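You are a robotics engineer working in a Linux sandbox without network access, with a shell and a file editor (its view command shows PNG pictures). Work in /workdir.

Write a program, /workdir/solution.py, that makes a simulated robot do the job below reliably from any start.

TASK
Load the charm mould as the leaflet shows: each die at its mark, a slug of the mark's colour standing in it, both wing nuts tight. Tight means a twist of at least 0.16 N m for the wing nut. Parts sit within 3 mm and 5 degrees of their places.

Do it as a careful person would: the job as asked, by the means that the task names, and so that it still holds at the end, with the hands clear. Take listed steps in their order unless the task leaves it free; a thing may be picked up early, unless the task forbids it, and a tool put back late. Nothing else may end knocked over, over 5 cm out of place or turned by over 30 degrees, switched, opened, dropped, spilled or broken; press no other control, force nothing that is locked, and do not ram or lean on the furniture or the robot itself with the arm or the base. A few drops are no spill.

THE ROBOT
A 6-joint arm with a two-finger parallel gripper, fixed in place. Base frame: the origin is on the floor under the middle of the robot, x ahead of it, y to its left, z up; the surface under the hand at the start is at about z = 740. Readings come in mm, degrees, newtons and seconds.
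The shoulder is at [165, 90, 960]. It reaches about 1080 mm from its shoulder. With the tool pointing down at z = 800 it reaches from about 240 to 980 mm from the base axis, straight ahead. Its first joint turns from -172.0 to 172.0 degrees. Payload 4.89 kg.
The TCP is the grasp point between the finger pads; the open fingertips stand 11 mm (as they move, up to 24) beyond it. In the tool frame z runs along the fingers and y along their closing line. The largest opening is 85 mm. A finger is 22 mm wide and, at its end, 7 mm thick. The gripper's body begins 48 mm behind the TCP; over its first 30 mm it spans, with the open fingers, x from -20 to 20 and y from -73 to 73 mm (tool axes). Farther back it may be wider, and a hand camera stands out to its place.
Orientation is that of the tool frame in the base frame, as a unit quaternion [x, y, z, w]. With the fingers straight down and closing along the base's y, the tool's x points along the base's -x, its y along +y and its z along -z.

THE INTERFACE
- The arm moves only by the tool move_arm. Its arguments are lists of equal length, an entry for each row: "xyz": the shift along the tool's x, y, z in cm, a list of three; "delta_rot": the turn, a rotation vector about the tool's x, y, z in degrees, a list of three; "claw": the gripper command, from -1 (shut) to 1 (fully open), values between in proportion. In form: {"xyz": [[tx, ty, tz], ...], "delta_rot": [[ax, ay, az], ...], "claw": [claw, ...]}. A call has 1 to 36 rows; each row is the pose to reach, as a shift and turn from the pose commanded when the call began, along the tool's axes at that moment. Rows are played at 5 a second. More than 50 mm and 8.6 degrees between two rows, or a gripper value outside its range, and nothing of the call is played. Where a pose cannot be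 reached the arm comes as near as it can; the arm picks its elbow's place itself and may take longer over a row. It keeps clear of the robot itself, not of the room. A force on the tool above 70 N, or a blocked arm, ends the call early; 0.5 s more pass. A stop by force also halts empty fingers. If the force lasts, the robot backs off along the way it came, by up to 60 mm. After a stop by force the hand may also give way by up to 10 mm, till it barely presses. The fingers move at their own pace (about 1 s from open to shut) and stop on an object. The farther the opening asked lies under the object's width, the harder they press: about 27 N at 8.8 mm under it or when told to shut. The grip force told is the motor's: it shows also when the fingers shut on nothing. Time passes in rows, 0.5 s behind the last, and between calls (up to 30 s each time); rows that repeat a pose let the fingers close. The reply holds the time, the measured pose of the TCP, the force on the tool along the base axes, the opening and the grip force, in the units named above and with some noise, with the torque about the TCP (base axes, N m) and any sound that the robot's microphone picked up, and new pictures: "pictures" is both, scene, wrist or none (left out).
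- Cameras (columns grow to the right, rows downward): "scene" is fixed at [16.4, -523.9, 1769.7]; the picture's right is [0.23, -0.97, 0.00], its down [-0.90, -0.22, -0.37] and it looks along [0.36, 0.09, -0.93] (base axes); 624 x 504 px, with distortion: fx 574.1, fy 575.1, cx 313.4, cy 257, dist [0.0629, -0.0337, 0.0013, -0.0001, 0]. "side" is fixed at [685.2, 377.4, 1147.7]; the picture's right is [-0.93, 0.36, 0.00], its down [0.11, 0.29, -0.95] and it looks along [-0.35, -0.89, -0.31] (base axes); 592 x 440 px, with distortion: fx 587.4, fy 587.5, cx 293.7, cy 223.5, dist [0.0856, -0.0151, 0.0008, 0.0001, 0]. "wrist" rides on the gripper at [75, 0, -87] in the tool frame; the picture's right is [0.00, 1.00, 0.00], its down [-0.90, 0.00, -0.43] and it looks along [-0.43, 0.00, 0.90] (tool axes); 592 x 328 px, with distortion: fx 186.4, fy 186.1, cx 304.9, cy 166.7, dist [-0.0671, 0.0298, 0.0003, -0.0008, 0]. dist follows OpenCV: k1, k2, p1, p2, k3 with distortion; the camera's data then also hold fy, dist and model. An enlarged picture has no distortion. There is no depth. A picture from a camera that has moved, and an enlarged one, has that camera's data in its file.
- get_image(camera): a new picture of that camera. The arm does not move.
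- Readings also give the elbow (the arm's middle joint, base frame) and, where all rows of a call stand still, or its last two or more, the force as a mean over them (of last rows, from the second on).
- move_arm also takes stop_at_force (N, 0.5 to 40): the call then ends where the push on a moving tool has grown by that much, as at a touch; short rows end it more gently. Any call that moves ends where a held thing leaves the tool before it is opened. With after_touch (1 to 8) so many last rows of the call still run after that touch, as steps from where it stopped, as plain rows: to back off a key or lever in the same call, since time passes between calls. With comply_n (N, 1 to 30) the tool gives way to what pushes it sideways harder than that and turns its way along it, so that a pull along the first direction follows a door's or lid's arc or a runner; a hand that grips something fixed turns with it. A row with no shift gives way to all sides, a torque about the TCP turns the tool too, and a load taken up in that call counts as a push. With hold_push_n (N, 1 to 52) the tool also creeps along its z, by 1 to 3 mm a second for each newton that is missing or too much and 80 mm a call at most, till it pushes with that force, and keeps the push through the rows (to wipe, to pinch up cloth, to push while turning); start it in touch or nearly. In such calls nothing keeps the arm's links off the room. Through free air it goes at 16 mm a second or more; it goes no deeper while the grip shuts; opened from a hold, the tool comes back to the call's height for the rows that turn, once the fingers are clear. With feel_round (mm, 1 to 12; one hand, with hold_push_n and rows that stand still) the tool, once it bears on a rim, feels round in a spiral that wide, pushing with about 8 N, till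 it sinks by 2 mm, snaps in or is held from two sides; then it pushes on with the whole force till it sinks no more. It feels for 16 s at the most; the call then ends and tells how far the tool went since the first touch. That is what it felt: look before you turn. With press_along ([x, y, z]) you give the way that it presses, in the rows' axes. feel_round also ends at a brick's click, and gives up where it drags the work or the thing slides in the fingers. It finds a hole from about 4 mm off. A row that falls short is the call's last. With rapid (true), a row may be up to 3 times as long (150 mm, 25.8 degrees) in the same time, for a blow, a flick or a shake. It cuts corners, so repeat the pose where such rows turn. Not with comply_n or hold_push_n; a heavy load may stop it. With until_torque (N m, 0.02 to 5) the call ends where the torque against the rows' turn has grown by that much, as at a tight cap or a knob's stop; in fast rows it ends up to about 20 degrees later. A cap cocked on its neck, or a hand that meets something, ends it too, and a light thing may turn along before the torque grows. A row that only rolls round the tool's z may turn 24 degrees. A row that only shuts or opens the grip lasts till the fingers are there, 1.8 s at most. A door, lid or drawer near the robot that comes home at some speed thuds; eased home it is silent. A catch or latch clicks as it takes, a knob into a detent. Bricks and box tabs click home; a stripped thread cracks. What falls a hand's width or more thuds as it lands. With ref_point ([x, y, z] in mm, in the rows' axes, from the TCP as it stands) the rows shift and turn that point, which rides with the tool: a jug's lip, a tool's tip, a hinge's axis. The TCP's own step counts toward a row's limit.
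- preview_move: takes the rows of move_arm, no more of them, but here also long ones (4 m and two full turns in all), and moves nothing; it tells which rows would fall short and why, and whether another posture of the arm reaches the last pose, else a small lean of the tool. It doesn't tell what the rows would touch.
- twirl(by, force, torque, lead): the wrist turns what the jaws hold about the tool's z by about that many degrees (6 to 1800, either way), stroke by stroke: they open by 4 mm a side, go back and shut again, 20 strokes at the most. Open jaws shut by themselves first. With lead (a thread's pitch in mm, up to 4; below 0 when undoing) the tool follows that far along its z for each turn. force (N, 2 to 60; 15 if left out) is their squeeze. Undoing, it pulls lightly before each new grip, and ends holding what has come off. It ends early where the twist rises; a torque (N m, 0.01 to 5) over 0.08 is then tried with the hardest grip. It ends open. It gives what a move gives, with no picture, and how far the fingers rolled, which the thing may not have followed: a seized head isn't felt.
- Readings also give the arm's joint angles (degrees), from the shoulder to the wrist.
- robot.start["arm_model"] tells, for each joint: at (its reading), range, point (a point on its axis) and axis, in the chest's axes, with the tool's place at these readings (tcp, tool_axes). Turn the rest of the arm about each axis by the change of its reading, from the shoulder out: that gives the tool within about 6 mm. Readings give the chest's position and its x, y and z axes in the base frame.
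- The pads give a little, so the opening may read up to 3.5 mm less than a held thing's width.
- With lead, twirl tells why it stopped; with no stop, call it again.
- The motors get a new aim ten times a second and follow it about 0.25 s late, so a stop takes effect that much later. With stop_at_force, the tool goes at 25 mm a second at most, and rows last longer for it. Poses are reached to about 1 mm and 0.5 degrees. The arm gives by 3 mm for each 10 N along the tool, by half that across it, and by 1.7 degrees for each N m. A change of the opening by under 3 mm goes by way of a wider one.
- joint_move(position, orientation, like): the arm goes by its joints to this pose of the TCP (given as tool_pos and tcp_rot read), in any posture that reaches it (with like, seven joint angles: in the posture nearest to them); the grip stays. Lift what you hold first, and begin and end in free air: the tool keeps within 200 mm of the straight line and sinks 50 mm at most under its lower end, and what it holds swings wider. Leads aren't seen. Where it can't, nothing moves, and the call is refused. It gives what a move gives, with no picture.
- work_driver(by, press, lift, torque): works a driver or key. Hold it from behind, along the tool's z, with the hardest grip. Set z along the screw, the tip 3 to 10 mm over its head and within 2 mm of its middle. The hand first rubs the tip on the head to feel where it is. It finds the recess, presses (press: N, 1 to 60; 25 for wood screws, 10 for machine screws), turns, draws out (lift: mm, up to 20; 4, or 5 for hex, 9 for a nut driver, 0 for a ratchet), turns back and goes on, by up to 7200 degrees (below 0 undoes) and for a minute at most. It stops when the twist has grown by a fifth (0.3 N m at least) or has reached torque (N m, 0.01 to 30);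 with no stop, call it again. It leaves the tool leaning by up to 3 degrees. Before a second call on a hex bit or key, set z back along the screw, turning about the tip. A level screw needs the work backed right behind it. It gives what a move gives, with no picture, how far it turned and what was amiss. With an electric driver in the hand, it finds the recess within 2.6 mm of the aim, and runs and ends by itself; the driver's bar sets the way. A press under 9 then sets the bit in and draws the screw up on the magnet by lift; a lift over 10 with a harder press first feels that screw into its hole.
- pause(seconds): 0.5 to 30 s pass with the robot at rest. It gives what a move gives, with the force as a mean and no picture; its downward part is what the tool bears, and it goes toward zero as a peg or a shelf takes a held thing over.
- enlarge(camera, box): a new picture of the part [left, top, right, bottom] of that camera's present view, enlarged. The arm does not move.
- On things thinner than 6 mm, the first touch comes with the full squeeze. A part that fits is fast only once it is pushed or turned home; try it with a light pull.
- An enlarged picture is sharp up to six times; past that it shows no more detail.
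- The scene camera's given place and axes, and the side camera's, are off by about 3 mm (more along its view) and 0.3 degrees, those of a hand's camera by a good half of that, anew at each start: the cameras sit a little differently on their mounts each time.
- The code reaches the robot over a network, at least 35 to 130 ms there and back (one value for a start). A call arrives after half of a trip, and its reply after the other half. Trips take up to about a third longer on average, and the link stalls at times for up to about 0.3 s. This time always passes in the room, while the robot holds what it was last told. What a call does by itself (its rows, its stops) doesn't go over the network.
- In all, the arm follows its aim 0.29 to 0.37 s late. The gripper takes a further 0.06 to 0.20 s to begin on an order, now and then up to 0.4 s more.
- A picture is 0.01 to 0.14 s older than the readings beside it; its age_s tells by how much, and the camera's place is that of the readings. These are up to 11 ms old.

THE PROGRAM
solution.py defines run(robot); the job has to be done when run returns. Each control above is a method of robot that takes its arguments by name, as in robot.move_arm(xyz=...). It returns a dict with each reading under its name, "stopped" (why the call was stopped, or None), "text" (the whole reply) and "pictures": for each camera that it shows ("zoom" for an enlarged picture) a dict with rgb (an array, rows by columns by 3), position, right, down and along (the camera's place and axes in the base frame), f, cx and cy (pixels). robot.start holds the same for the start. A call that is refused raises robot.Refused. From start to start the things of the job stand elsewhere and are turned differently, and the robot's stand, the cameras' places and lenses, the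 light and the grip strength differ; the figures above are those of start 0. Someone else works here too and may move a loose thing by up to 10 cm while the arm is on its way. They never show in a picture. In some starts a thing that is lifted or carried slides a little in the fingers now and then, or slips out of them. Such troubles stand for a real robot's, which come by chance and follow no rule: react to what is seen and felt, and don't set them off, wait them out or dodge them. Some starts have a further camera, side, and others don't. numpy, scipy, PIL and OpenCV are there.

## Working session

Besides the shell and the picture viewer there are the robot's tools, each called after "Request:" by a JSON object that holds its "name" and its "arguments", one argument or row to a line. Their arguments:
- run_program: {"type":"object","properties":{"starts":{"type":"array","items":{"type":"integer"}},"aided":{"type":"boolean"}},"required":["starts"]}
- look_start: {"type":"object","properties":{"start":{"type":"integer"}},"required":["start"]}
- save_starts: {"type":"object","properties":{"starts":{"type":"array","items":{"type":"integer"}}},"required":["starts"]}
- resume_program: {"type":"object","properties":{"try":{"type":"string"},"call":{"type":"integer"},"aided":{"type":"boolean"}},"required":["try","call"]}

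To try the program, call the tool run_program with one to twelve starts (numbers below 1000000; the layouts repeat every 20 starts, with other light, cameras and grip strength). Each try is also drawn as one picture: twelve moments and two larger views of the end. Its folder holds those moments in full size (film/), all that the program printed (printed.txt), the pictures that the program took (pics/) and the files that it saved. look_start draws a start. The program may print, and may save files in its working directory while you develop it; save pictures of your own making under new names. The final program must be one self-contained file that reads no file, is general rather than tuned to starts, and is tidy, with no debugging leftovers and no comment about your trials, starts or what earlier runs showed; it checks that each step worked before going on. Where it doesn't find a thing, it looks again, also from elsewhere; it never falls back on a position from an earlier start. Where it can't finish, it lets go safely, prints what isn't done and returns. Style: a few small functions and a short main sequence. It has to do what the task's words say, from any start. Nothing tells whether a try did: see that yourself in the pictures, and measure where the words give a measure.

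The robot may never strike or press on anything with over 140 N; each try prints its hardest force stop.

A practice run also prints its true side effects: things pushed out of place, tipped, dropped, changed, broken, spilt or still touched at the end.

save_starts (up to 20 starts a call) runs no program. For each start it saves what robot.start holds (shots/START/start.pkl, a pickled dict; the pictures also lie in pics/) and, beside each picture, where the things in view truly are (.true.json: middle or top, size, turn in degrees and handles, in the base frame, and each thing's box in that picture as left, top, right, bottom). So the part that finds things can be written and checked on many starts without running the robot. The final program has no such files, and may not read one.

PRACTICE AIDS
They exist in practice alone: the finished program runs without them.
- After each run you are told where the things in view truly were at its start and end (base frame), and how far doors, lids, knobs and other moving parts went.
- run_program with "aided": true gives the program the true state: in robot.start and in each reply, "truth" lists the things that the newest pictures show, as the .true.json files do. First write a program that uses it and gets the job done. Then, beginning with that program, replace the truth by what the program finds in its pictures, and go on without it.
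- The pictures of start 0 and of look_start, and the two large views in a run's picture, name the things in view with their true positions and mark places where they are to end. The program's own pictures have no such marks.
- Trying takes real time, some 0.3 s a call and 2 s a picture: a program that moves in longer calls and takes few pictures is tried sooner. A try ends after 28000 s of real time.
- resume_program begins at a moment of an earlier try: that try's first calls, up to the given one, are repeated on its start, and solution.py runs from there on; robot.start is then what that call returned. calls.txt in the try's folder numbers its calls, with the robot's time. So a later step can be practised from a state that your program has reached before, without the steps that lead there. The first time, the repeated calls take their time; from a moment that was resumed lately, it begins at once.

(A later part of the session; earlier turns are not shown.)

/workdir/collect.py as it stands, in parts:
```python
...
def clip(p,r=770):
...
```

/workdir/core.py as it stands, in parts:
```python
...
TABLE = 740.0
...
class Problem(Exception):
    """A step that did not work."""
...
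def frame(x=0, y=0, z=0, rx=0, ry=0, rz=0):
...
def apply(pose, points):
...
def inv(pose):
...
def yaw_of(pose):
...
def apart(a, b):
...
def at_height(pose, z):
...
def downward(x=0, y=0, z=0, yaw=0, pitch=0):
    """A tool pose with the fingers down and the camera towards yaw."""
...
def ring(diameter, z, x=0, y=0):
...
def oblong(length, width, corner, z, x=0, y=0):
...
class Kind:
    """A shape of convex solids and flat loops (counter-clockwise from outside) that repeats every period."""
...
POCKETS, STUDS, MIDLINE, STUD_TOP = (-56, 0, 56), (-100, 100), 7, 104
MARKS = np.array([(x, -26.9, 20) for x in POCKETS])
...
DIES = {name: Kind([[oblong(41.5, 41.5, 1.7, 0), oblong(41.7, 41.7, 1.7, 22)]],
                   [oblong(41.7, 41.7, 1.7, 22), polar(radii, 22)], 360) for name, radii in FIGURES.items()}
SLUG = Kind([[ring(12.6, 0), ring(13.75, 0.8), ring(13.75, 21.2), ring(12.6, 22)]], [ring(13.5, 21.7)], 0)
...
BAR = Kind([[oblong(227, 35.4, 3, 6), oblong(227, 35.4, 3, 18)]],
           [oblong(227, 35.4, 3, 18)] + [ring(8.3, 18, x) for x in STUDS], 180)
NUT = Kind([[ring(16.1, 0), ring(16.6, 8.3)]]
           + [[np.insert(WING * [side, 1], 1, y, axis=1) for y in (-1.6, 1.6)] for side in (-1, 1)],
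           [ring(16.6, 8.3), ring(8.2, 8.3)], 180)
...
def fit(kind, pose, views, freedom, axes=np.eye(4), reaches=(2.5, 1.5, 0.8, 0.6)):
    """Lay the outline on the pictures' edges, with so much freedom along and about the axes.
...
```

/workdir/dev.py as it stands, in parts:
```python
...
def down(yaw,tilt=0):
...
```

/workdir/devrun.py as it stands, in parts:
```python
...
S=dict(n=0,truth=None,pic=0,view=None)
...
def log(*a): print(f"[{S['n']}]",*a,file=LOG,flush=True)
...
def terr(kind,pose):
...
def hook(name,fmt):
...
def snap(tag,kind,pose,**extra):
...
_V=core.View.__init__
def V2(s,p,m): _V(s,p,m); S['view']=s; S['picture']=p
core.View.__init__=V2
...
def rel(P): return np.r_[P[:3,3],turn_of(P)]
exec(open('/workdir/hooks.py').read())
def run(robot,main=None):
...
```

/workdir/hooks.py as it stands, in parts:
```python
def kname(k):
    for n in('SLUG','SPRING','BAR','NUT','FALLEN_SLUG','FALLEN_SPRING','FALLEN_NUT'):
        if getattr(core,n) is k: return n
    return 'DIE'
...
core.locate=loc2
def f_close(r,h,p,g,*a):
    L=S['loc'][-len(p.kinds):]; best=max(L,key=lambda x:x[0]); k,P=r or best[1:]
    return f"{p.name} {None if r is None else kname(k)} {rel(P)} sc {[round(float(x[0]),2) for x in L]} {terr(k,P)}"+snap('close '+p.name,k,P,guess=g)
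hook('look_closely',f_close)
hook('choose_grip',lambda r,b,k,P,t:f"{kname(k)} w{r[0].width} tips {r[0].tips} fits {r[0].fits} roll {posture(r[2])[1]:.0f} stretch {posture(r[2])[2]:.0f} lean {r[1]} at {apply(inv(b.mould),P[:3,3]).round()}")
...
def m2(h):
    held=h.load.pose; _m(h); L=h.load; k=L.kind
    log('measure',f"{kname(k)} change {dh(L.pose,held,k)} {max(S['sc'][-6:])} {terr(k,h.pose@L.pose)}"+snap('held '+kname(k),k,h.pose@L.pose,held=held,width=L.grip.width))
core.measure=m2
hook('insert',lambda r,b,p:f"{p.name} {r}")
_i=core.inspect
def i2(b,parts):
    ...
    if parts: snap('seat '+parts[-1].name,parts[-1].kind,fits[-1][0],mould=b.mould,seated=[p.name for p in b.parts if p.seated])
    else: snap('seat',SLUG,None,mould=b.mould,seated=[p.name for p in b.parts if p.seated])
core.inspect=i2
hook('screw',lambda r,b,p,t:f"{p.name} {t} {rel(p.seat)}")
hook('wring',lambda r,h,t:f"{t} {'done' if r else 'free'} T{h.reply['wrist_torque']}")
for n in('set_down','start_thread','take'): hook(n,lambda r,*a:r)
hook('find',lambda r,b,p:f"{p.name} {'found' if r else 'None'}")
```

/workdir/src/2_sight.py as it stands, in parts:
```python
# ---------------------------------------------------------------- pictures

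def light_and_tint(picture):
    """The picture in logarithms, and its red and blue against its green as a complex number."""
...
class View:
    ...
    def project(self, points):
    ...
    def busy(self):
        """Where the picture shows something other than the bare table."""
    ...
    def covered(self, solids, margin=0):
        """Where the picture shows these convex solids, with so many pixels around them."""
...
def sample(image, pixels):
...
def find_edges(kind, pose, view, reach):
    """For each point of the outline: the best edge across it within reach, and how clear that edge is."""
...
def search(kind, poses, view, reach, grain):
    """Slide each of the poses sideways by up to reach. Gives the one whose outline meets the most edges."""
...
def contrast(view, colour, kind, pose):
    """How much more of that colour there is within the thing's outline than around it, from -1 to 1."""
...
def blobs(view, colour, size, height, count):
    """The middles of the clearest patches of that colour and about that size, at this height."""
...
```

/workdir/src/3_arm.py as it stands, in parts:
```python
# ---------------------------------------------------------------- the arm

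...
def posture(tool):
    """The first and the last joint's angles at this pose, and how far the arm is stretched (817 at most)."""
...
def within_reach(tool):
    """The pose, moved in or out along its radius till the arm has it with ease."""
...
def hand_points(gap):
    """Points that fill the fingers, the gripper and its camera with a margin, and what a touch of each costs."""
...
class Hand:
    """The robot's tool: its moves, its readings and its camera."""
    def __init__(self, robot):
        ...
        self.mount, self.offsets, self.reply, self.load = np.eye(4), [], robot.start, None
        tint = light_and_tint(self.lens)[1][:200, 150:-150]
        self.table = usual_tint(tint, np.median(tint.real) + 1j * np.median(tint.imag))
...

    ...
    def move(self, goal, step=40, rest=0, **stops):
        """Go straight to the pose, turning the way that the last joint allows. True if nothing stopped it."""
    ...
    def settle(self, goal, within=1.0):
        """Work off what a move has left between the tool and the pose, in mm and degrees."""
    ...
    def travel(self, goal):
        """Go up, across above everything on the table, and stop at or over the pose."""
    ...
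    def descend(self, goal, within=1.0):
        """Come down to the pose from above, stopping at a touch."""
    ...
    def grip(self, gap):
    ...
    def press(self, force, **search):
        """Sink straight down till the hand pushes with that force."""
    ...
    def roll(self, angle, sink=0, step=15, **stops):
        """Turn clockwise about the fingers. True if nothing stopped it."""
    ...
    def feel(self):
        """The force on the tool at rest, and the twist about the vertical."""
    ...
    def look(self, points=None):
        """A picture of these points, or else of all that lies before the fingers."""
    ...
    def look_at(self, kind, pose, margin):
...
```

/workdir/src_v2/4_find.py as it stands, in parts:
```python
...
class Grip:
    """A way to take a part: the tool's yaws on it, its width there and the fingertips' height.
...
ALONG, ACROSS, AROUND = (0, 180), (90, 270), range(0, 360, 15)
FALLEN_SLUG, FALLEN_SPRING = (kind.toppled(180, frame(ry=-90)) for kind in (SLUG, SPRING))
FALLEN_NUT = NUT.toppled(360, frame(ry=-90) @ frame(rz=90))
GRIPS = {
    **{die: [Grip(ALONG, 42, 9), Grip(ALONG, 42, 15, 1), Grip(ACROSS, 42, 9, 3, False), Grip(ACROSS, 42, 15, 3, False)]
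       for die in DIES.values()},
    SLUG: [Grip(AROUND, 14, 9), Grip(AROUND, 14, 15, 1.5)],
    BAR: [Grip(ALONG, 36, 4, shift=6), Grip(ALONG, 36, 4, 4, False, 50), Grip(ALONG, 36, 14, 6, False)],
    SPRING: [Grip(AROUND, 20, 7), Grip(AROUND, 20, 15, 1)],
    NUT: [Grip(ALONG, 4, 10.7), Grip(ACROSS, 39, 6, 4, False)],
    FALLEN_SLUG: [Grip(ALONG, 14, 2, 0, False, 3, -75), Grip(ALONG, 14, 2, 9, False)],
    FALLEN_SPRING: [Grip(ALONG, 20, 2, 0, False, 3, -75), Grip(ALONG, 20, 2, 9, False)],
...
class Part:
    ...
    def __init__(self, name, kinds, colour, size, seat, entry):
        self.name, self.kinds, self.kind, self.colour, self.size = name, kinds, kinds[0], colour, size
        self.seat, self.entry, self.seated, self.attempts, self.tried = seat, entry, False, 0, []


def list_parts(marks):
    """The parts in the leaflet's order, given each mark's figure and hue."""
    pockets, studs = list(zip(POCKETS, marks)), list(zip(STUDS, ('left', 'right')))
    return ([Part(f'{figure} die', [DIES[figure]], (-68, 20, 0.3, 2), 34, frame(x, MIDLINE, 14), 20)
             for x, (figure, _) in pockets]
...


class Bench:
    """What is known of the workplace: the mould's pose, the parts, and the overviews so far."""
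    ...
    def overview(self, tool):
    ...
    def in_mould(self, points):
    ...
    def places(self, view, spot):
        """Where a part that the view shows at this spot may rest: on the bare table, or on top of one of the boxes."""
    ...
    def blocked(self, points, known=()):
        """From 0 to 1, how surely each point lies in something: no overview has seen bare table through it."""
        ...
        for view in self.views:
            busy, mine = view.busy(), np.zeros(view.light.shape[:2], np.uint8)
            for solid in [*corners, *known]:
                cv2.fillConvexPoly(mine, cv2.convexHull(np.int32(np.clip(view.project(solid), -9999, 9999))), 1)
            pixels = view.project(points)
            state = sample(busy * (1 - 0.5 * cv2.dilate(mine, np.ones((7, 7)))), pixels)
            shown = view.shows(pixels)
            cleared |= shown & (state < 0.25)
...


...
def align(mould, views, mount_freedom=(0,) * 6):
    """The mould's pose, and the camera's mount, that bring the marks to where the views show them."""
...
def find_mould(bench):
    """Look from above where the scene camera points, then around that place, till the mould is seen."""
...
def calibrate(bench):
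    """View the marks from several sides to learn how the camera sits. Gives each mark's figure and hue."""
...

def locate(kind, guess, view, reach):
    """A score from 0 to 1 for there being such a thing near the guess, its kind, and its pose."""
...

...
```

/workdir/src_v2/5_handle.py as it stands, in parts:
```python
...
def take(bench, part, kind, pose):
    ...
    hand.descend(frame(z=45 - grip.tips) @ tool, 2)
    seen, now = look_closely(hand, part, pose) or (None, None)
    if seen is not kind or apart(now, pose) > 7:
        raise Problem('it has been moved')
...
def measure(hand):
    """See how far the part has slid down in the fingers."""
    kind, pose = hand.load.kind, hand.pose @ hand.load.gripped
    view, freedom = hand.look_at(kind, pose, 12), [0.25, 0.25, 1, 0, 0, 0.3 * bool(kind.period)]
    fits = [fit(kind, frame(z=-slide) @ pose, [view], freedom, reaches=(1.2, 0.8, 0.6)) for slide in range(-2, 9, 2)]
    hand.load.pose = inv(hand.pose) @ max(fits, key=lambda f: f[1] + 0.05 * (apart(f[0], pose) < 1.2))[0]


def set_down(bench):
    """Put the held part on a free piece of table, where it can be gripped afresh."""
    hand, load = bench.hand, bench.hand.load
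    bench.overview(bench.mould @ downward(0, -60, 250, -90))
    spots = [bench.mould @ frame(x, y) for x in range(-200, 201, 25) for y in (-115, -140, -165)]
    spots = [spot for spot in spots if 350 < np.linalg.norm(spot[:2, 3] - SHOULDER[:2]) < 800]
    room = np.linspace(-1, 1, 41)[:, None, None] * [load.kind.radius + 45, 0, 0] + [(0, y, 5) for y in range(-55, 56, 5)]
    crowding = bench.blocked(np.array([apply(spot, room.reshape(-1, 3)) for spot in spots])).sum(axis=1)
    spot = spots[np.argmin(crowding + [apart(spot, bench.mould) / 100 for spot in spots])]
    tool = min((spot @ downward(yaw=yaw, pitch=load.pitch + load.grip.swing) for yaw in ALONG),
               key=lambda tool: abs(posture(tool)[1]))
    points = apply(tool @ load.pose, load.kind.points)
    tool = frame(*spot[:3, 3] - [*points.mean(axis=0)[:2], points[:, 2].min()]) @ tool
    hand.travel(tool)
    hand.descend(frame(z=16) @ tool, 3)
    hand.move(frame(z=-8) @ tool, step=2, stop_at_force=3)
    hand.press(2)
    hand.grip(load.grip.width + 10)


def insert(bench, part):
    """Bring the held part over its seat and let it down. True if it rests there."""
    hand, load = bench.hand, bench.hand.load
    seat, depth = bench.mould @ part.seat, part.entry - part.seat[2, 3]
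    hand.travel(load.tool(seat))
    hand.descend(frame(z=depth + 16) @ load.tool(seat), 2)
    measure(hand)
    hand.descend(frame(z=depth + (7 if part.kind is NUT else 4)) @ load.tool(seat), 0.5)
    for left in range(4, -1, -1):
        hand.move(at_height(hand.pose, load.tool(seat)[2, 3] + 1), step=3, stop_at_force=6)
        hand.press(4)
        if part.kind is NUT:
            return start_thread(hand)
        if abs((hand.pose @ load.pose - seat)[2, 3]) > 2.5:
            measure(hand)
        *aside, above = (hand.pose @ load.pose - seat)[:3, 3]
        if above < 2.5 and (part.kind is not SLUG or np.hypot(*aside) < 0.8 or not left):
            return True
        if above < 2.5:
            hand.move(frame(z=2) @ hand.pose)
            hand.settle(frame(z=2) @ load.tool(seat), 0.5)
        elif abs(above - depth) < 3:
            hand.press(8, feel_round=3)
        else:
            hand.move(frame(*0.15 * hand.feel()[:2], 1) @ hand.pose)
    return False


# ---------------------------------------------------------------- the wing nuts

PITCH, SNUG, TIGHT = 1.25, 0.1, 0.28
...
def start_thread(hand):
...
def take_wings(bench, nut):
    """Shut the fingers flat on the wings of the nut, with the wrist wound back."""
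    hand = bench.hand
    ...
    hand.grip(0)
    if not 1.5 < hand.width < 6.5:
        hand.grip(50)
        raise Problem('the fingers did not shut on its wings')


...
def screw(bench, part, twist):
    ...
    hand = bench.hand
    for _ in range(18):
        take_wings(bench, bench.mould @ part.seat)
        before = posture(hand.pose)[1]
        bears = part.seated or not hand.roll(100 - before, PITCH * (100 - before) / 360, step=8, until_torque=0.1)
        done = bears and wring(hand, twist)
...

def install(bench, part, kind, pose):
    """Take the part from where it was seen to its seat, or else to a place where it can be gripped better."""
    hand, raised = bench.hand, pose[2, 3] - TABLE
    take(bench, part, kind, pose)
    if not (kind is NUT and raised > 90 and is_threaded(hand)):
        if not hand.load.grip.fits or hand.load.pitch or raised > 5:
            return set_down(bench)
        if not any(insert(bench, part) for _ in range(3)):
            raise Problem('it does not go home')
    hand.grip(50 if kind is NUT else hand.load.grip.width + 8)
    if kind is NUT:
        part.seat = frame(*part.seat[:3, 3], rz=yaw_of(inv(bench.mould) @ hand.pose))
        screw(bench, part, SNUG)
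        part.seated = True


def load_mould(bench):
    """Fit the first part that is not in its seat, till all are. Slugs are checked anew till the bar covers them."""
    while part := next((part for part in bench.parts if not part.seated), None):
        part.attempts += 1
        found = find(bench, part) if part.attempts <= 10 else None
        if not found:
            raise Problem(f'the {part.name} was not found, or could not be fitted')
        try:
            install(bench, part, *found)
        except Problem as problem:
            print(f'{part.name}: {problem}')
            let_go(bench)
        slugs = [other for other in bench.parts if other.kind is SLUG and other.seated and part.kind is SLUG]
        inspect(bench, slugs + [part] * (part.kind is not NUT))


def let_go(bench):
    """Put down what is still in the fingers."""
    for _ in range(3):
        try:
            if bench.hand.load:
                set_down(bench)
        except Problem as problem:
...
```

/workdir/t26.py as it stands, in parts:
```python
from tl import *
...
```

```bash
cd /workdir && python3 - <<'EOF'
def sub(f,a,b,n=1):
    s=open(f).read(); assert s.count(a)>=1,(f,a); open(f,'w').write(s.replace(a,b) if n==0 else s.replace(a,b,n))
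def between(f,a,b,new):
    s=open(f).read(); i=s.index(a); j=s.index(b,i) if b else len(s); open(f,'w').write(s[:i]+new+s[j:])
f='src/3_arm.py'
sub(f,"tint = light_and_tint(self.lens)[1][:200, 150:-150]","tint = light_and_tint(self.lens)[1][:round(self.lens['cy'])]")
f='src/4_find.py'
sub(f,'''FALLEN_NUT = NUT''','''FLIPPED_DIE = Kind([[oblong(41.7, 41.7, 1.7, z) for z in (0, 22)]], [oblong(41.7, 41.7, 1.7, 22)], 90)
FALLEN_DIE = Kind([[oblong(22, 41.7, 1, z) for z in (0, 41.7)]], [oblong(22, 41.7, 1, 41.7)], 180)
FALLEN_NUT = NUT''')
sub(f,'''    FALLEN_SLUG: [''','''    FLIPPED_DIE: [Grip(ALONG + ACROSS, 42, 5, 0, False, 0, -75), Grip(ALONG + ACROSS, 42, 9, 9, False)],
    FALLEN_DIE: [Grip((0,), 42, 10, 0, False, 2, -75), Grip(ALONG, 42, 20, 9, False)],
    FALLEN_SLUG: [''')
sub(f,'''self.attempts, self.tried = seat, entry, False, 0, []
''','''self.attempts, self.tried = seat, entry, False, 0, []
        self.foot = np.zeros(3)  # the way that its underside faces, where it was left on its side
''')
sub(f,"[DIES[figure]], (-68, 20, 0.3, 2), 34, frame(x, MIDLINE, 14), 20)","[DIES[figure], FLIPPED_DIE, FALLEN_DIE], (-68, 20, 0.3, 2), 34,\n                  frame(x, MIDLINE, 14), 20)")
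sub(f,'''            busy, mine = view.busy(), np.zeros(view.light.shape[:2], np.uint8)
            for solid in [*corners, *known]:
                cv2.fillConvexPoly(mine, cv2.convexHull(np.int32(np.clip(view.project(solid), -9999, 9999))), 1)
            pixels = view.project(points)
            state = sample(busy * (1 - 0.5 * cv2.dilate(mine, np.ones((7, 7)))), pixels)
''','''            pixels = view.project(points)
            state = sample(view.busy() * (1 - 0.5 * view.covered([*corners, *known], 3)), pixels)
''')
between(f,'def locate(',None,'''def locate(part, kind, guess, view, reach):
    """A score for the part being near the guess in this shape, the shape, and its pose."""
    grain = max(view.grain(guess), kind.radius / 50, 0.5)
    yaws = np.arange(0, kind.period or 1, np.clip(170 * grain / kind.radius, 2.5, 10))
    pose = search(kind, [guess @ frame(rz=yaw) for yaw in yaws], view, reach, grain)
    pose, score = fit(kind, pose, [view], [3, 3, 0, 0, 0, 5 * bool(kind.period)])
    if kind in DIES.values():
        score = min(score, fit(Kind([], kind.loops[1:], 360), pose, [view], [0.2, 0.2, 0, 0, 0, 0], reaches=[1])[1])
    if kind is FLIPPED_DIE:  # no cavity may show
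        score = min(score, 1.2 - np.mean(find_edges(Kind([], [ring(27, 22)], 0), pose, view, 5)[3]))
    if kind is FALLEN_DIE and pose[:3, 0] @ part.foot < 0:
        pose = pose @ frame(rz=180)
    unusual = int(kind is not part.kind) + int(pose[2, 3] > TABLE + 5)
    return score + 0.3 * contrast(view, part.colour, kind, pose) - 0.08 * unusual, kind, pose


def best(sightings):
    return max(sightings, key=lambda sighting: sighting[0], default=(0, None, None))


def look_closely(hand, part, guess):
    """The part's best score, shape and pose in an enlarged picture of that place."""
    view = hand.look_at(part.kind, guess, 12)
    return best(locate(part, kind, guess, view, 12) for kind in part.kinds)


def candidates(bench, part, view):
    """The likeliest poses for the part in an overview."""
    guesses = [best(locate(part, kind, place, view, max(10, kind.radius - 15)) for kind in part.kinds)
               for spot in blobs(view, part.colour, part.size, TABLE + 0.6 * part.kind.height, 8)
               for place in bench.places(view, spot)]
    return [pose for score, _, pose in sorted(guesses, key=lambda guess: -guess[0])
            if score > 0.5 and not bench.in_mould(apply(pose, [0, 0, 10]))][:3]


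def find(bench, part):
    """Go the rounds of the overviews, ever wider, till a close look shows the part. Gives its shape and pose."""
    for spread, yaw in [(1, -90), (0.5, -30), (1.4, -150), (2.4, -90)]:
        seen = []
        for x, y in list(bench.stations):
            view = bench.overview(bench.mould @ downward(x * spread, min(y * spread, 110), 290, yaw))
            for guess in candidates(bench, part, view):
                seen.append(look_closely(bench.hand, part, guess))
                if seen[-1][0] > part.least + 0.12:
                    bench.stations.sort(key=lambda station: station != (x, y))
                    return seen[-1][1:]
        if best(seen)[0] > part.least:
            return best(seen)[1:]
    raise Problem(f'the {part.name} was not found')


def inspect(bench, parts):
    """Look at the mould, note where it now lies, and see which of these parts are in their seats."""
    hand = bench.hand
    hand.travel(bench.mould @ downward(0, 0, 185, -90))
    bench.mould = align(bench.mould, [hand.look(apply(bench.mould, oblong(150, 40, 1, 20, *MARKS[1, :2])))])
    for part in parts:
        seat = bench.mould @ part.seat
        pose, score = fit(part.kind, seat, [hand.look_at(part.kind, seat, 8)], [1.5, 1.5, 0, 0, 0, bool(part.kind.period)])
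        part.seated = score > 0.48 and apart(pose, seat) < (2 if part.kind is SLUG else 2.5)
''')
sub(f,"        self.foot =","        self.least = 0.66 if self.kind is NUT else 0.78  # the score of a sighting that can be believed\n        self.foot =")
f='src/5_handle.py'
sub(f,'''    seen, now = look_closely(hand, part, pose) or (None, None)
    if seen is not kind or apart(now, pose) > 7:''','''    score, seen, now = look_closely(hand, part, pose)
    if score < part.least or seen is not kind or apart(now, pose) > 7:''')
between(f,'def set_down','def insert','''def set_down(bench):
    """Put the held part on a free piece of table, where it can be gripped afresh."""
    hand, load = bench.hand, bench.hand.load
    bench.overview(bench.mould @ downward(0, -60, 250, -90))
    tools = [bench.mould @ downward(x, y, 0, yaw, load.pitch + load.grip.swing)
             for x in range(-200, 201, 25) for y in (-115, -140, -165, -190) for yaw in ALONG]
    lowest = apply(tools[0] @ load.pose, load.kind.points)[:, 2].min()
    tools = [frame(z=TABLE - lowest) @ tool for tool in tools]
    tools = [tool for tool in tools if apart(within_reach(tool), tool) < 1 and abs(posture(tool)[1]) < 150]
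    points, weights = hand_points(load.grip.width + 10)
    room = [(x, y, 5) for x in np.linspace(-1, 1, 41) * (load.kind.radius + 45) for y in range(-55, 56, 5)]
    middles = [apply(tool @ load.pose, [0, 0, load.kind.height / 2]) for tool in tools]
    rooms = [apply(frame(x, y, TABLE, rz=yaw_of(bench.mould)), room) for x, y, _ in middles]
    costs = bench.blocked(np.array([apply(tool, points) for tool in tools])) @ weights
    costs += bench.blocked(np.array(rooms)).sum(axis=1) / 4 + [apart(tool, bench.mould) / 200 for tool in tools]
    tool = tools[np.argmin(costs + [abs(posture(tool)[1]) / 200 for tool in tools])]
    hand.travel(tool)
    hand.descend(frame(z=16) @ tool, 3)
    hand.move(frame(z=-8) @ tool, step=2, stop_at_force=3)
    hand.press(2)
    hand.grip(load.grip.width + 10)


''')
between(f,'def insert','# -------','''def insert(bench, part):
    """Bring the held part over its seat and let it down. True if it rests there."""
    hand, load = bench.hand, bench.hand.load
    seat, depth = bench.mould @ part.seat, part.entry - part.seat[2, 3]
    hand.travel(load.tool(seat))
    hand.descend(frame(z=depth + 16) @ load.tool(seat), 2)
    measure(hand)
    hand.descend(frame(z=depth + (7 if part.kind is NUT else 4)) @ load.tool(seat), 0.5)
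    for left in range(5, -1, -1):
        hand.move(at_height(hand.pose, load.tool(seat)[2, 3] + 1), step=3, stop_at_force=6)
        hand.press(4)
        if part.kind is NUT:
            return start_thread(hand)
        if abs((hand.pose @ load.pose - seat)[2, 3]) > 2.5:
            measure(hand)
        *aside, above = (hand.pose @ load.pose - seat)[:3, 3]
        if above < 2.5 and (part.kind is not SLUG or np.hypot(*aside) < 0.8 or not left):
            return True
        if above < 2.5:
            hand.move(frame(z=2) @ hand.pose)
            hand.settle(frame(z=2) @ load.tool(seat), 0.5)
        elif np.hypot(*(force := hand.feel())[:2]) > 4:
            hand.move(frame(*0.15 * force[:2], 1) @ hand.pose)
        elif force[2] > 1.5:
            hand.press(8, feel_round=3)
    return False


''')
sub(f,'''    kind, pose = hand.load.kind, hand.pose @ hand.load.gripped
''','''    kind, pose = hand.load.kind, hand.pose @ hand.load.gripped
    if kind is NUT:  # the fingers hide it
        return
''')
sub(f,'''wrist wound back."""''','''wrist wound back. True if they hold them."""''')
sub(f,'''    if not 1.5 < hand.width < 6.5:
        hand.grip(50)
        raise Problem('the fingers did not shut on its wings')
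''','''    return 1.5 < hand.width < 6.5
''')
sub(f,'''        take_wings(bench, bench.mould @ part.seat)
''','''        if not take_wings(bench, bench.mould @ part.seat):
            hand.grip(50)
            part.seat = part.seat @ frame(rz=-60)
            continue
''')
between(f,'def install','def let_go','''def install(bench, part, kind, pose):
    """Take the part from where it was seen to its seat, or else to a place where it can be gripped better."""
    hand = bench.hand
    take(bench, part, kind, pose)
    load = hand.load
    if not load.grip.fits or load.pitch or pose[2, 3] > TABLE + 5:
        set_down(bench)
        part.foot = (hand.pose @ load.pose)[:3, 2 if kind is FLIPPED_DIE else 0]
    elif any(insert(bench, part) for _ in range(3)):
        hand.grip(50 if kind is NUT else load.grip.width + 8)
        part.seated = True
    else:
        raise Problem('it does not go home')


def load_mould(bench):
    """Fit the first part that is not in its seat, till all are. Slugs are checked anew till the bar covers them."""
    hand, bar = bench.hand, next(part for part in bench.parts if part.kind is BAR)
    while part := next((part for part in bench.parts if not part.seated), None):
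        part.attempts += 1
        if part.attempts > 12:
            raise Problem(f'the {part.name} could not be fitted')
        sighting = find(bench, part)
        try:
            install(bench, part, *sighting)
        except Problem as problem:
            print(f'{part.name}: {problem}')
            let_go(bench)
        if part.kind is not NUT:
            inspect(bench, [part])
        elif part.seated:
            part.seat = frame(*part.seat[:3, 3], rz=yaw_of(inv(bench.mould) @ hand.pose))
            screw(bench, part, SNUG)
        if not bar.seated:
            inspect(bench, [slug for slug in bench.parts if slug.kind is SLUG and slug.seated and slug is not part])


''')
sub(f,"bears = part.seated or not","bears = twist > SNUG or not")
EOF
cat > /tmp/e.py <<'EOF'
import re
s=open('/workdir/hooks.py').read()
s=s.replace("'FALLEN_NUT'):","'FALLEN_NUT','FLIPPED_DIE','FALLEN_DIE'):")
i=s.index('def f_close'); j=s.index("hook('look_closely'")
s=s[:i]+'''def f_close(r,h,p,g,*a):
    L=S['loc'][-len(p.kinds):]; sc,k,P=r
    return f"{p.name} {'None' if sc<p.least else 'weak' if sc<p.least+.12 else 'sure'} {kname(k)} {rel(P)} sc {[round(float(x[0]),2) for x in L]} {terr(k,P)}"+snap('close '+p.name,k,P,guess=g,table=h.table)
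'''+s[j:]
s=s.replace("    log('measure'","    if k is not NUT: log('measure'")
s=s.replace("f\"{p.name} {'found' if r else 'None'}\"","f\"{p.name} {kname(r[0])} {terr(*r)}\"")
s=s.replace("    else: snap('seat',SLUG,None,mould=b.mould,seated=[p.name for p in b.parts if p.seated])\n","")
open('/workdir/hooks.py','w').write(s)
EOF
python3 /tmp/e.py; sh build.sh; python3 -c "import devrun"; python3 t26.py | tr '|' '\n' | awk '{print $3}' | sort | head -3 | tr '\n' ' '; cat exp_drop.py
```

```text
 0.53 0.53 import sys; sys.path.insert(0,"/workdir")
import devrun, core
from devrun import *
def main(robot):
    bench=core.Bench(core.Hand(robot)); hand=bench.hand
    bench.mould=core.find_mould(bench); parts=core.list_parts(core.calibrate(bench))
    for x, y in bench.stations[::-1][:3]: bench.overview(bench.mould @ downward(x, y, 290, -90))
    todo=[parts[i] for i in (0,3,7,9,1,4,7,9,2,5)]
    for n,part in enumerate(todo):
        try:
            core.pick(bench,part,core.find(bench,part),[])
            core.measure(hand)
            onm=n>=4
            spot=bench.mould@(frame([-40,30,60,-60,10,-20][n-4],0) if onm else frame(-150+n*100,-150))
            hand.travel(frame(*apply(spot,[0,-75,0]),rz=yaw_of(hand.pose))@frame(rx=180))
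            d=inv(hand.pose)[:3,:3]@bench.mould[:3,1]
            w=hand.load.grip.width; hand.load=None
            hand.reply=robot.move_arm(xyz=[(d*2*k).tolist() for k in range(1,8)],delta_rot=[[0,0,0]]*7,claw=[-1,-1]+[1]*5); hand.gap=85
            hand.look(); c=apply(spot,[0,0,0])
            nm=part.name.split()[-1] if part.kind in DIES.values() else {core.SLUG:'slug',core.SPRING:'spring',core.NUT:'nut'}[part.kind]
            hand.travel(spot@downward(0,0,200,-90)); hand.look()
            t=min([t for t in S['truth'] if nm in t['name']],key=lambda t:np.linalg.norm(t['centre'][:2]-c[:2]))
            print(part.name,'aim',apply(inv(bench.mould),c).round(),'at',apply(inv(bench.mould),t['centre']).round(),'tilt',t['tilt'],t['foot_top_z'],flush=True)
        except Problem as p: print(part.name,p)
    for x,y in [(0,0),(0,-150)]:
        hand.travel(bench.mould@downward(x,y,230,-90)); hand.look(apply(bench.mould,oblong(400,150,1,10,x,y))); snap('end',None,None)
def run(robot): devrun.run(robot,main)
```

```bash
cd /workdir && cat > ed.py <<'EOF'
def sub(f,a,b,n=1):
    s=open(f).read(); assert s.count(a)>=1,(f,a); open(f,'w').write(s.replace(a,b) if n==0 else s.replace(a,b,n))
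def between(f,a,b,new):
    s=open(f).read(); i=s.index(a); j=s.index(b,i) if b else len(s); open(f,'w').write(s[:i]+new+s[j:])
G,SI,A,F,H=('src/1_geometry.py','src/2_sight.py','src/3_arm.py','src/4_find.py','src/5_handle.py')
EOF
python3 - <<'EOF'
from ed import *
between(F,'def inspect(',None,'''def visit_mould(bench):
    """Bring the camera over the mould and note where it now lies."""
    bench.hand.travel(bench.mould @ downward(0, 0, 185, -90))
    bench.mould = align(bench.mould, [bench.hand.look(apply(bench.mould, oblong(150, 40, 1, 20, *MARKS[1, :2])))])


def is_seated(bench, part):
    seat = bench.mould @ part.seat
    view = bench.hand.look_at(part.kind, seat, 8)
    pose, score = fit(part.kind, seat, [view], [1.5, 1.5, 0, 0, 0, bool(part.kind.period)])
    return score > 0.48 and apart(pose, seat) < (2 if part.kind is SLUG else 2.5)


''')
between(H,'def install','def let_go','''def install(bench, part, kind, pose):
    """Take the part from where it was seen to its seat, or else to a place where it can be gripped better."""
    hand = bench.hand
    take(bench, part, kind, pose)
    load = hand.load
    if not load.grip.fits or load.pitch or pose[2, 3] > TABLE + 5:
        set_down(bench)
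        part.foot = (hand.pose @ load.pose)[:3, 2 if kind is FLIPPED_DIE else 0]
    elif not any(insert(bench, part) for _ in range(3)):
        raise Problem('it does not go home')
    elif kind is NUT:
        hand.grip(50)
        part.seated, part.seat = True, frame(*part.seat[:3, 3], rz=yaw_of(inv(bench.mould) @ hand.pose))
        screw(bench, part, SNUG)
    else:
        hand.grip(load.grip.width + 8)


def load_mould(bench):
    """Fit the first part that is not in its seat, till all are. Slugs are checked anew till the bar covers them."""
    bar = next(part for part in bench.parts if part.kind is BAR)
    while part := next((part for part in bench.parts if not part.seated), None):
        part.attempts += 1
        if part.attempts > 12:
            raise Problem(f'the {part.name} could not be fitted')
        sighting = find(bench, part)
        try:
            install(bench, part, *sighting)
        except Problem as problem:
            print(f'{part.name}: {problem}')
            let_go(bench)
        visit_mould(bench)
        if part.kind is not NUT:
            part.seated = is_seated(bench, part)
        for slug in bench.parts:
            if slug.kind is SLUG and slug is not part and slug.seated and not bar.seated:
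                slug.seated = is_seated(bench, slug)


''')
sub(H,"    for _ in range(18):","    for stroke in range(20):")
sub(H,"        bears = twist > SNUG or not hand.roll(100 - before, PITCH * (100 - before) / 360, step=8, until_torque=0.1)\n",
"        bears = ((twist > SNUG and not stroke)\n                 or not hand.roll(100 - before, PITCH * (100 - before) / 360, step=8, until_torque=0.1))\n")
between('hooks.py','_i=core.inspect',"hook('screw'",'''hook('is_seated',lambda r,b,p:f"{p.name} {r} {S['sc'][-1]} {rel(inv(b.mould@p.seat)@S['fit'][0])} {terr(p.kind,S['fit'][0])}"+snap('seat '+p.name,p.kind,S['fit'][0],mould=b.mould,table=b.hand.table))
''')
sub('devrun.py',"def V2(s,p,m): _V(s,p,m)","def V2(s,p,m,t): _V(s,p,m,t)")
EOF
cat > exp_drop.py <<'EOF'
"dev experiment: drop or flip every part once, then let the program recover"
import sys; sys.path.insert(0,"/workdir")
import devrun, core
from devrun import *
done=set(); rng=None
_install=core.install
def tell(bench,part):
    nm=part.name if 'die' in part.name else {core.SLUG:'slug',core.SPRING:'spring',core.NUT:'nut',core.BAR:'bar'}[part.kind]
    return [(apply(inv(bench.mould),t['centre']).round().tolist(),t['tilt']) for t in S['truth'] if nm in t['name'] and (t['tilt']>5 or t['centre'][2]>756)]
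def install(bench,part,kind,pose):
    hand=bench.hand; n=bench.parts.index(part)
    if n in done or part.kind is core.BAR: return _install(bench,part,kind,pose)
    if n==0:
        old=core.GRIPS[kind]; core.GRIPS[kind]=core.GRIPS[core.FLIPPED_DIE][:1]
        try: core.take(bench,part,kind,pose)
        finally: core.GRIPS[kind]=old
        done.add(n); L=hand.load; core.set_down(bench); part.foot=(hand.pose@L.pose)[:3,2]; log('EXP flipped'); return
    core.take(bench,part,kind,pose); done.add(n)
    onm=n in ONM
    spot=bench.mould@(frame(rng.uniform(-70,70),rng.uniform(-30,30)) if onm else frame(rng.uniform(-200,250),rng.uniform(-190,-110)))
    tool=core.within_reach(spot@downward(0,0,185,rng.choice([0,180]),0 if onm else rng.choice([-1,1])*rng.uniform(25,50)))
    hand.travel(tool); w=hand.load.grip.width
    hand.grip(w+15); hand.travel(spot@downward(0,0,260,-90)); hand.look(); log('EXP dropped',part.name,onm,tell(bench,part))
    raise Problem('dropped')
core.install=install
core.screw=lambda *a:None
def main(robot):
    global rng,ONM
    bench=core.Bench(core.Hand(robot)); rng=np.random.default_rng(int(robot.start['pictures']['wrist']['rgb'].sum()))
    ONM=[rng.choice([1,2,3,4,5]),rng.choice([7,8,20])]
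    bench.mould=core.find_mould(bench); bench.parts=core.list_parts(core.calibrate(bench))
    for x, y in bench.stations[:0:-1]: bench.overview(bench.mould @ downward(x, y, 290, -90))
    while True:
        try: core.load_mould(bench); break
        except Problem as p:
            part=next(p for p in bench.parts if not p.seated); print('GIVE UP',p); log('GIVE UP',p,tell(bench,part)); part.seated=True
            if part.kind in core.DIES.values(): bench.parts[bench.parts.index(part)+3].seated=True; 
            if part.kind is core.SLUG or part.kind in core.DIES.values(): core.is_seated=lambda b,p,f=core.is_seated,q=bench.parts[bench.parts.index(part)%3+3]:p is q or f(b,p)
def run(robot): devrun.run(robot,main)
EOF
sh build.sh; python3 -c "import exp_drop"; printf 'import sys; sys.path.insert(0,"/workdir")\nfrom exp_drop import run\n' > solution.py
```

```text
(no output)
```

Request:
{"name": "run_program", "arguments": {
  "starts": [82,83,86,87],
  "aided": true
}}

```text
start 82: the program ran to its end; ended at 2094 s after 1074 calls; force stops 0; side effects: none; picture: runs/018_start82/film.png
truly, at the start (base frame, mm): flower die middle [545.0, 344.0, 751.0], turned -5.0 degrees; plastic slug middle [665.0, -241.0, 751.0], turned 164.0 degrees; star die middle [393.0, 184.0, 751.0], turned 119.0 degrees; plastic slug middle [714.0, -38.0, 751.0], turned -170.0 degrees; heart die middle [684.0, 293.0, 751.0], turned 90.0 degrees; plastic slug middle [611.0, -135.0, 751.0], turned 66.0 degrees; press bar middle [659.0, 64.0, 749.0], turned -89.0 degrees; die spring middle [751.0, -14.0, 752.0], turned -87.0 degrees; die spring middle [737.0, -212.0, 752.0], turned 158.0 degrees; wing nut middle [697.0, -131.0, 750.0], turned -134.0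 degrees; wing nut middle [656.0, -307.0, 750.0], turned -146.0 degrees; mould base middle [553.0, 45.0, 792.0], turned -90.0 degrees; flower centre middle [530.0, 400.0, 746.0], turned -90.0 degrees; tall stem middle [750.0, 353.0, 818.0], turned -90.0 degrees; ladybird middle [600.0, 400.0, 746.0], turned -60.0 degrees; short stem middle [750.0, 399.0, 798.0], turned -90.0 degrees
truly, at the end (base frame, mm): flower die middle [438.0, 19.0, 761.0], turned -89.0 degrees; plastic slug middle [665.0, -241.0, 751.0], turned 164.0 degrees; star die middle [560.0, 45.0, 765.0], turned -90.0 degrees; plastic slug middle [560.0, 44.0, 781.0], turned 141.0 degrees; heart die middle [532.0, 3.0, 771.0], turned 79.0 degrees; plastic slug middle [611.0, -135.0, 751.0], turned 66.0 degrees; press bar middle [560.0, 45.0, 801.0], turned -90.0 degrees; die spring middle [561.0, -54.0, 822.0], turned -158.0 degrees; die spring middle [560.0, 145.0, 822.0], turned -127.0 degrees; wing nut middle [560.0, -55.0, 853.0], turned -6.0 degrees; wing nut middle [560.0, 145.0, 853.0], turned 175.0 degrees; mould base middle [553.0, 45.0, 792.0], turned -90.0 degrees; leaflet middle [909.0, 80.0, 873.0], turned -91.0 degrees; tall stem middle [750.0, 353.0, 818.0], turned -90.0 degrees; flower centre middle [530.0, 400.0, 746.0], turned -90.0 degrees; ladybird middle [600.0, 400.0, 746.0], turned -60.0 degrees
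flower die: it has been moved
flower die: it has been moved
flower die: it has been moved
flower die: it has been moved
flower die: it slipped out of the fingers
flower die: it has been moved
flower die: it has been moved
GIVE UP the flower die could not be fitted
star die: it slipped out of the fingers
heart die: dropped
heart die: it has been moved
heart die: it has been moved
heart die: it has been moved
GIVE UP the heart die could not be fitted
slug for the star: dropped
left spring: dropped
left spring: it slipped out of the fingers
right spring: it slipped out of the fingers
left wing nut: dropped
right wing nut: dropped

start 83: the program ran to its end; ended at 2670 s after 1444 calls; force stops 5, the hardest at 80 N; side effects: none; picture: runs/018_start83/film.png
truly, at the start (base frame, mm): flower die middle [464.0, 229.0, 751.0], turned -41.0 degrees; plastic slug middle [443.0, -171.0, 751.0], turned 32.0 degrees; star die middle [422.0, 32.0, 751.0], turned -94.0 degrees; plastic slug middle [486.0, -21.0, 751.0], turned -169.0 degrees; heart die middle [590.0, 250.0, 751.0], turned 138.0 degrees; plastic slug middle [479.0, -63.0, 751.0], turned -109.0 degrees; press bar middle [706.0, 45.0, 749.0], turned -90.0 degrees; die spring middle [709.0, -121.0, 752.0], turned 130.0 degrees; die spring middle [646.0, 161.0, 752.0], turned 67.0 degrees; wing nut middle [670.0, -177.0, 750.0], turned -43.0 degrees; wing nut middle [693.0, -290.0, 750.0], turned -149.0 degrees; mould base middle [553.0, 45.0, 792.0], turned -90.0 degrees
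truly, at the end (base frame, mm): flower die middle [561.0, 101.0, 765.0], turned -90.0 degrees; plastic slug middle [560.0, 101.0, 781.0], turned -85.0 degrees; star die middle [561.0, 45.0, 765.0], turned -90.0 degrees; plastic slug middle [561.0, 45.0, 781.0], turned -80.0 degrees; heart die middle [561.0, -10.0, 765.0], turned -90.0 degrees; plastic slug middle [561.0, -11.0, 781.0], turned -166.0 degrees; press bar middle [560.0, 46.0, 801.0], turned -90.0 degrees; die spring middle [560.0, 145.0, 822.0], turned -124.0 degrees; die spring middle [527.0, 28.0, 769.0], turned -7.0 degrees; wing nut middle [487.0, -61.0, 748.0], turned 83.0 degrees; wing nut middle [561.0, 145.0, 853.0], turned 175.0 degrees
flower die: the hand met something on its way down
flower die: it has been moved
flower die: it has been moved
flower die: it has been moved
star die: dropped
heart die: dropped
slug for the flower: dropped
slug for the star: dropped
slug for the heart: dropped
slug for the heart: the hand met something on its way down
slug for the heart: the hand met something on its way down
slug for the heart: the hand met something on its way down
slug for the heart: the hand met something on its way down
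slug for the heart: the hand met something on its way down
slug for the heart: the hand met something on its way down
left spring: dropped
right spring: dropped
GIVE UP the arm was stopped on its way
left wing nut: dropped
right wing nut: the hand met something on its way down
right wing nut: it has been moved
right wing nut: it has been moved
right wing nut: it has been moved
right wing nut: it has been moved
right wing nut: it has been moved
right wing nut: it has been moved
GIVE UP the arm was stopped on its way

start 86: the program ran to its end; ended at 2002 s after 1016 calls; force stops 0; side effects: none; picture: runs/018_start86/film.png
truly, at the start (base frame, mm): flower die middle [491.0, -255.0, 751.0], turned 162.0 degrees; plastic slug middle [226.0, -578.0, 751.0], turned 150.0 degrees; star die middle [359.0, -287.0, 751.0], turned 85.0 degrees; plastic slug middle [258.0, -637.0, 751.0], turned -48.0 degrees; heart die middle [665.0, -411.0, 751.0], turned 0.0 degrees; plastic slug middle [329.0, -339.0, 751.0], turned 3.0 degrees; press bar middle [484.0, -630.0, 749.0], turned -139.0 degrees; die spring middle [366.0, -609.0, 752.0], turned 131.0 degrees; die spring middle [640.0, -508.0, 752.0], turned -58.0 degrees; wing nut middle [282.0, -783.0, 750.0], turned 73.0 degrees; wing nut middle [329.0, -725.0, 750.0], turned 2.0 degrees; mould base middle [458.0, -465.0, 792.0], turned -135.0 degrees; flower centre middle [693.0, -198.0, 746.0], turned -135.0 degrees; ladybird middle [742.0, -247.0, 746.0], turned -105.0 degrees; flower centre middle [742.0, -148.0, 746.0], turned -135.0 degrees
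truly, at the end (base frame, mm): flower die middle [371.0, -433.0, 751.0], turned -151.0 degrees; plastic slug middle [226.0, -578.0, 751.0], turned 150.0 degrees; star die middle [463.0, -471.0, 765.0], turned -136.0 degrees; plastic slug middle [462.0, -471.0, 781.0], turned -154.0 degrees; heart die middle [423.0, -510.0, 765.0], turned -135.0 degrees; plastic slug middle [423.0, -510.0, 781.0], turned 3.0 degrees; press bar middle [463.0, -470.0, 801.0], turned -135.0 degrees; die spring middle [533.0, -400.0, 821.0], turned 113.0 degrees; die spring middle [393.0, -541.0, 823.0], turned 127.0 degrees; wing nut middle [533.0, -400.0, 853.0], turned -48.0 degrees; wing nut middle [392.0, -542.0, 853.0], turned -50.0 degrees; mould base middle [458.0, -466.0, 792.0], turned -135.0 degrees; leaflet middle [660.0, -750.0, 873.0], turned -143.0 degrees; tall stem middle [815.0, -387.0, 818.0], turned -135.0 degrees; flower centre middle [693.0, -198.0, 746.0], turned -135.0 degrees; ladybird middle [742.0, -247.0, 746.0], turned -105.0 degrees
flower die: it has been moved
flower die: it has been moved
flower die: it has been moved
flower die: it slipped out of the fingers
flower die: it has been moved
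flower die: it has been moved
flower die: it slipped out of the fingers
GIVE UP the flower die could not be fitted
star die: dropped
heart die: dropped
heart die: it slipped out of the fingers
slug for the star: it slipped out of the fingers
slug for the star: it slipped out of the fingers
slug for the heart: dropped
left spring: dropped
right spring: dropped
left wing nut: dropped
right wing nut: it has been moved
right wing nut: it has been moved
right wing nut: it has been moved
right wing nut: the fingers did not shut on it
right wing nut: dropped

start 87: the program ran to its end; ended at 1674 s after 903 calls; force stops 0; side effects: none; picture: runs/018_start87/film.png
truly, at the start (base frame, mm): flower die middle [642.0, 240.0, 751.0], turned -115.0 degrees; plastic slug middle [588.0, -114.0, 751.0], turned -7.0 degrees; star die middle [416.0, 257.0, 751.0], turned 176.0 degrees; plastic slug middle [562.0, -161.0, 751.0], turned -172.0 degrees; heart die middle [728.0, 234.0, 751.0], turned 124.0 degrees; plastic slug middle [528.0, -189.0, 751.0], turned -160.0 degrees; press bar middle [708.0, 44.0, 749.0], turned -77.0 degrees; die spring middle [545.0, -275.0, 752.0], turned 179.0 degrees; die spring middle [603.0, -154.0, 752.0], turned 166.0 degrees; wing nut middle [808.0, -97.0, 750.0], turned -64.0 degrees; wing nut middle [800.0, -150.0, 750.0], turned -178.0 degrees; mould base middle [603.0, 45.0, 792.0], turned -90.0 degrees; leaflet middle [951.0, 2.0, 873.0], turned -87.0 degrees
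truly, at the end (base frame, mm): flower die middle [609.0, 101.0, 765.0], turned -90.0 degrees; plastic slug middle [610.0, 101.0, 781.0], turned 130.0 degrees; star die middle [609.0, 45.0, 765.0], turned -90.0 degrees; plastic slug middle [609.0, 46.0, 781.0], turned -155.0 degrees; heart die middle [610.0, -11.0, 765.0], turned -90.0 degrees; plastic slug middle [610.0, -10.0, 781.0], turned -147.0 degrees; press bar middle [609.0, 45.0, 801.0], turned -90.0 degrees; die spring middle [610.0, -55.0, 822.0], turned -53.0 degrees; die spring middle [609.0, 146.0, 822.0], turned -66.0 degrees; wing nut middle [610.0, -55.0, 853.0], turned 175.0 degrees; wing nut middle [609.0, 145.0, 853.0], turned 176.0 degrees; mould base middle [603.0, 45.0, 792.0], turned -90.0 degrees; leaflet middle [951.0, 2.0, 873.0], turned -87.0 degrees; tall stem middle [800.0, 353.0, 818.0], turned -90.0 degrees; flower centre middle [580.0, 400.0, 746.0], turned -90.0 degrees; ladybird middle [650.0, 400.0, 746.0], turned -60.0 degrees
flower die: it has been moved
flower die: it has been moved
flower die: it has been moved
star die: dropped
heart die: dropped
slug for the flower: dropped
slug for the star: dropped
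slug for the heart: dropped
left spring: dropped
right spring: dropped
left wing nut: dropped
right wing nut: dropped
```

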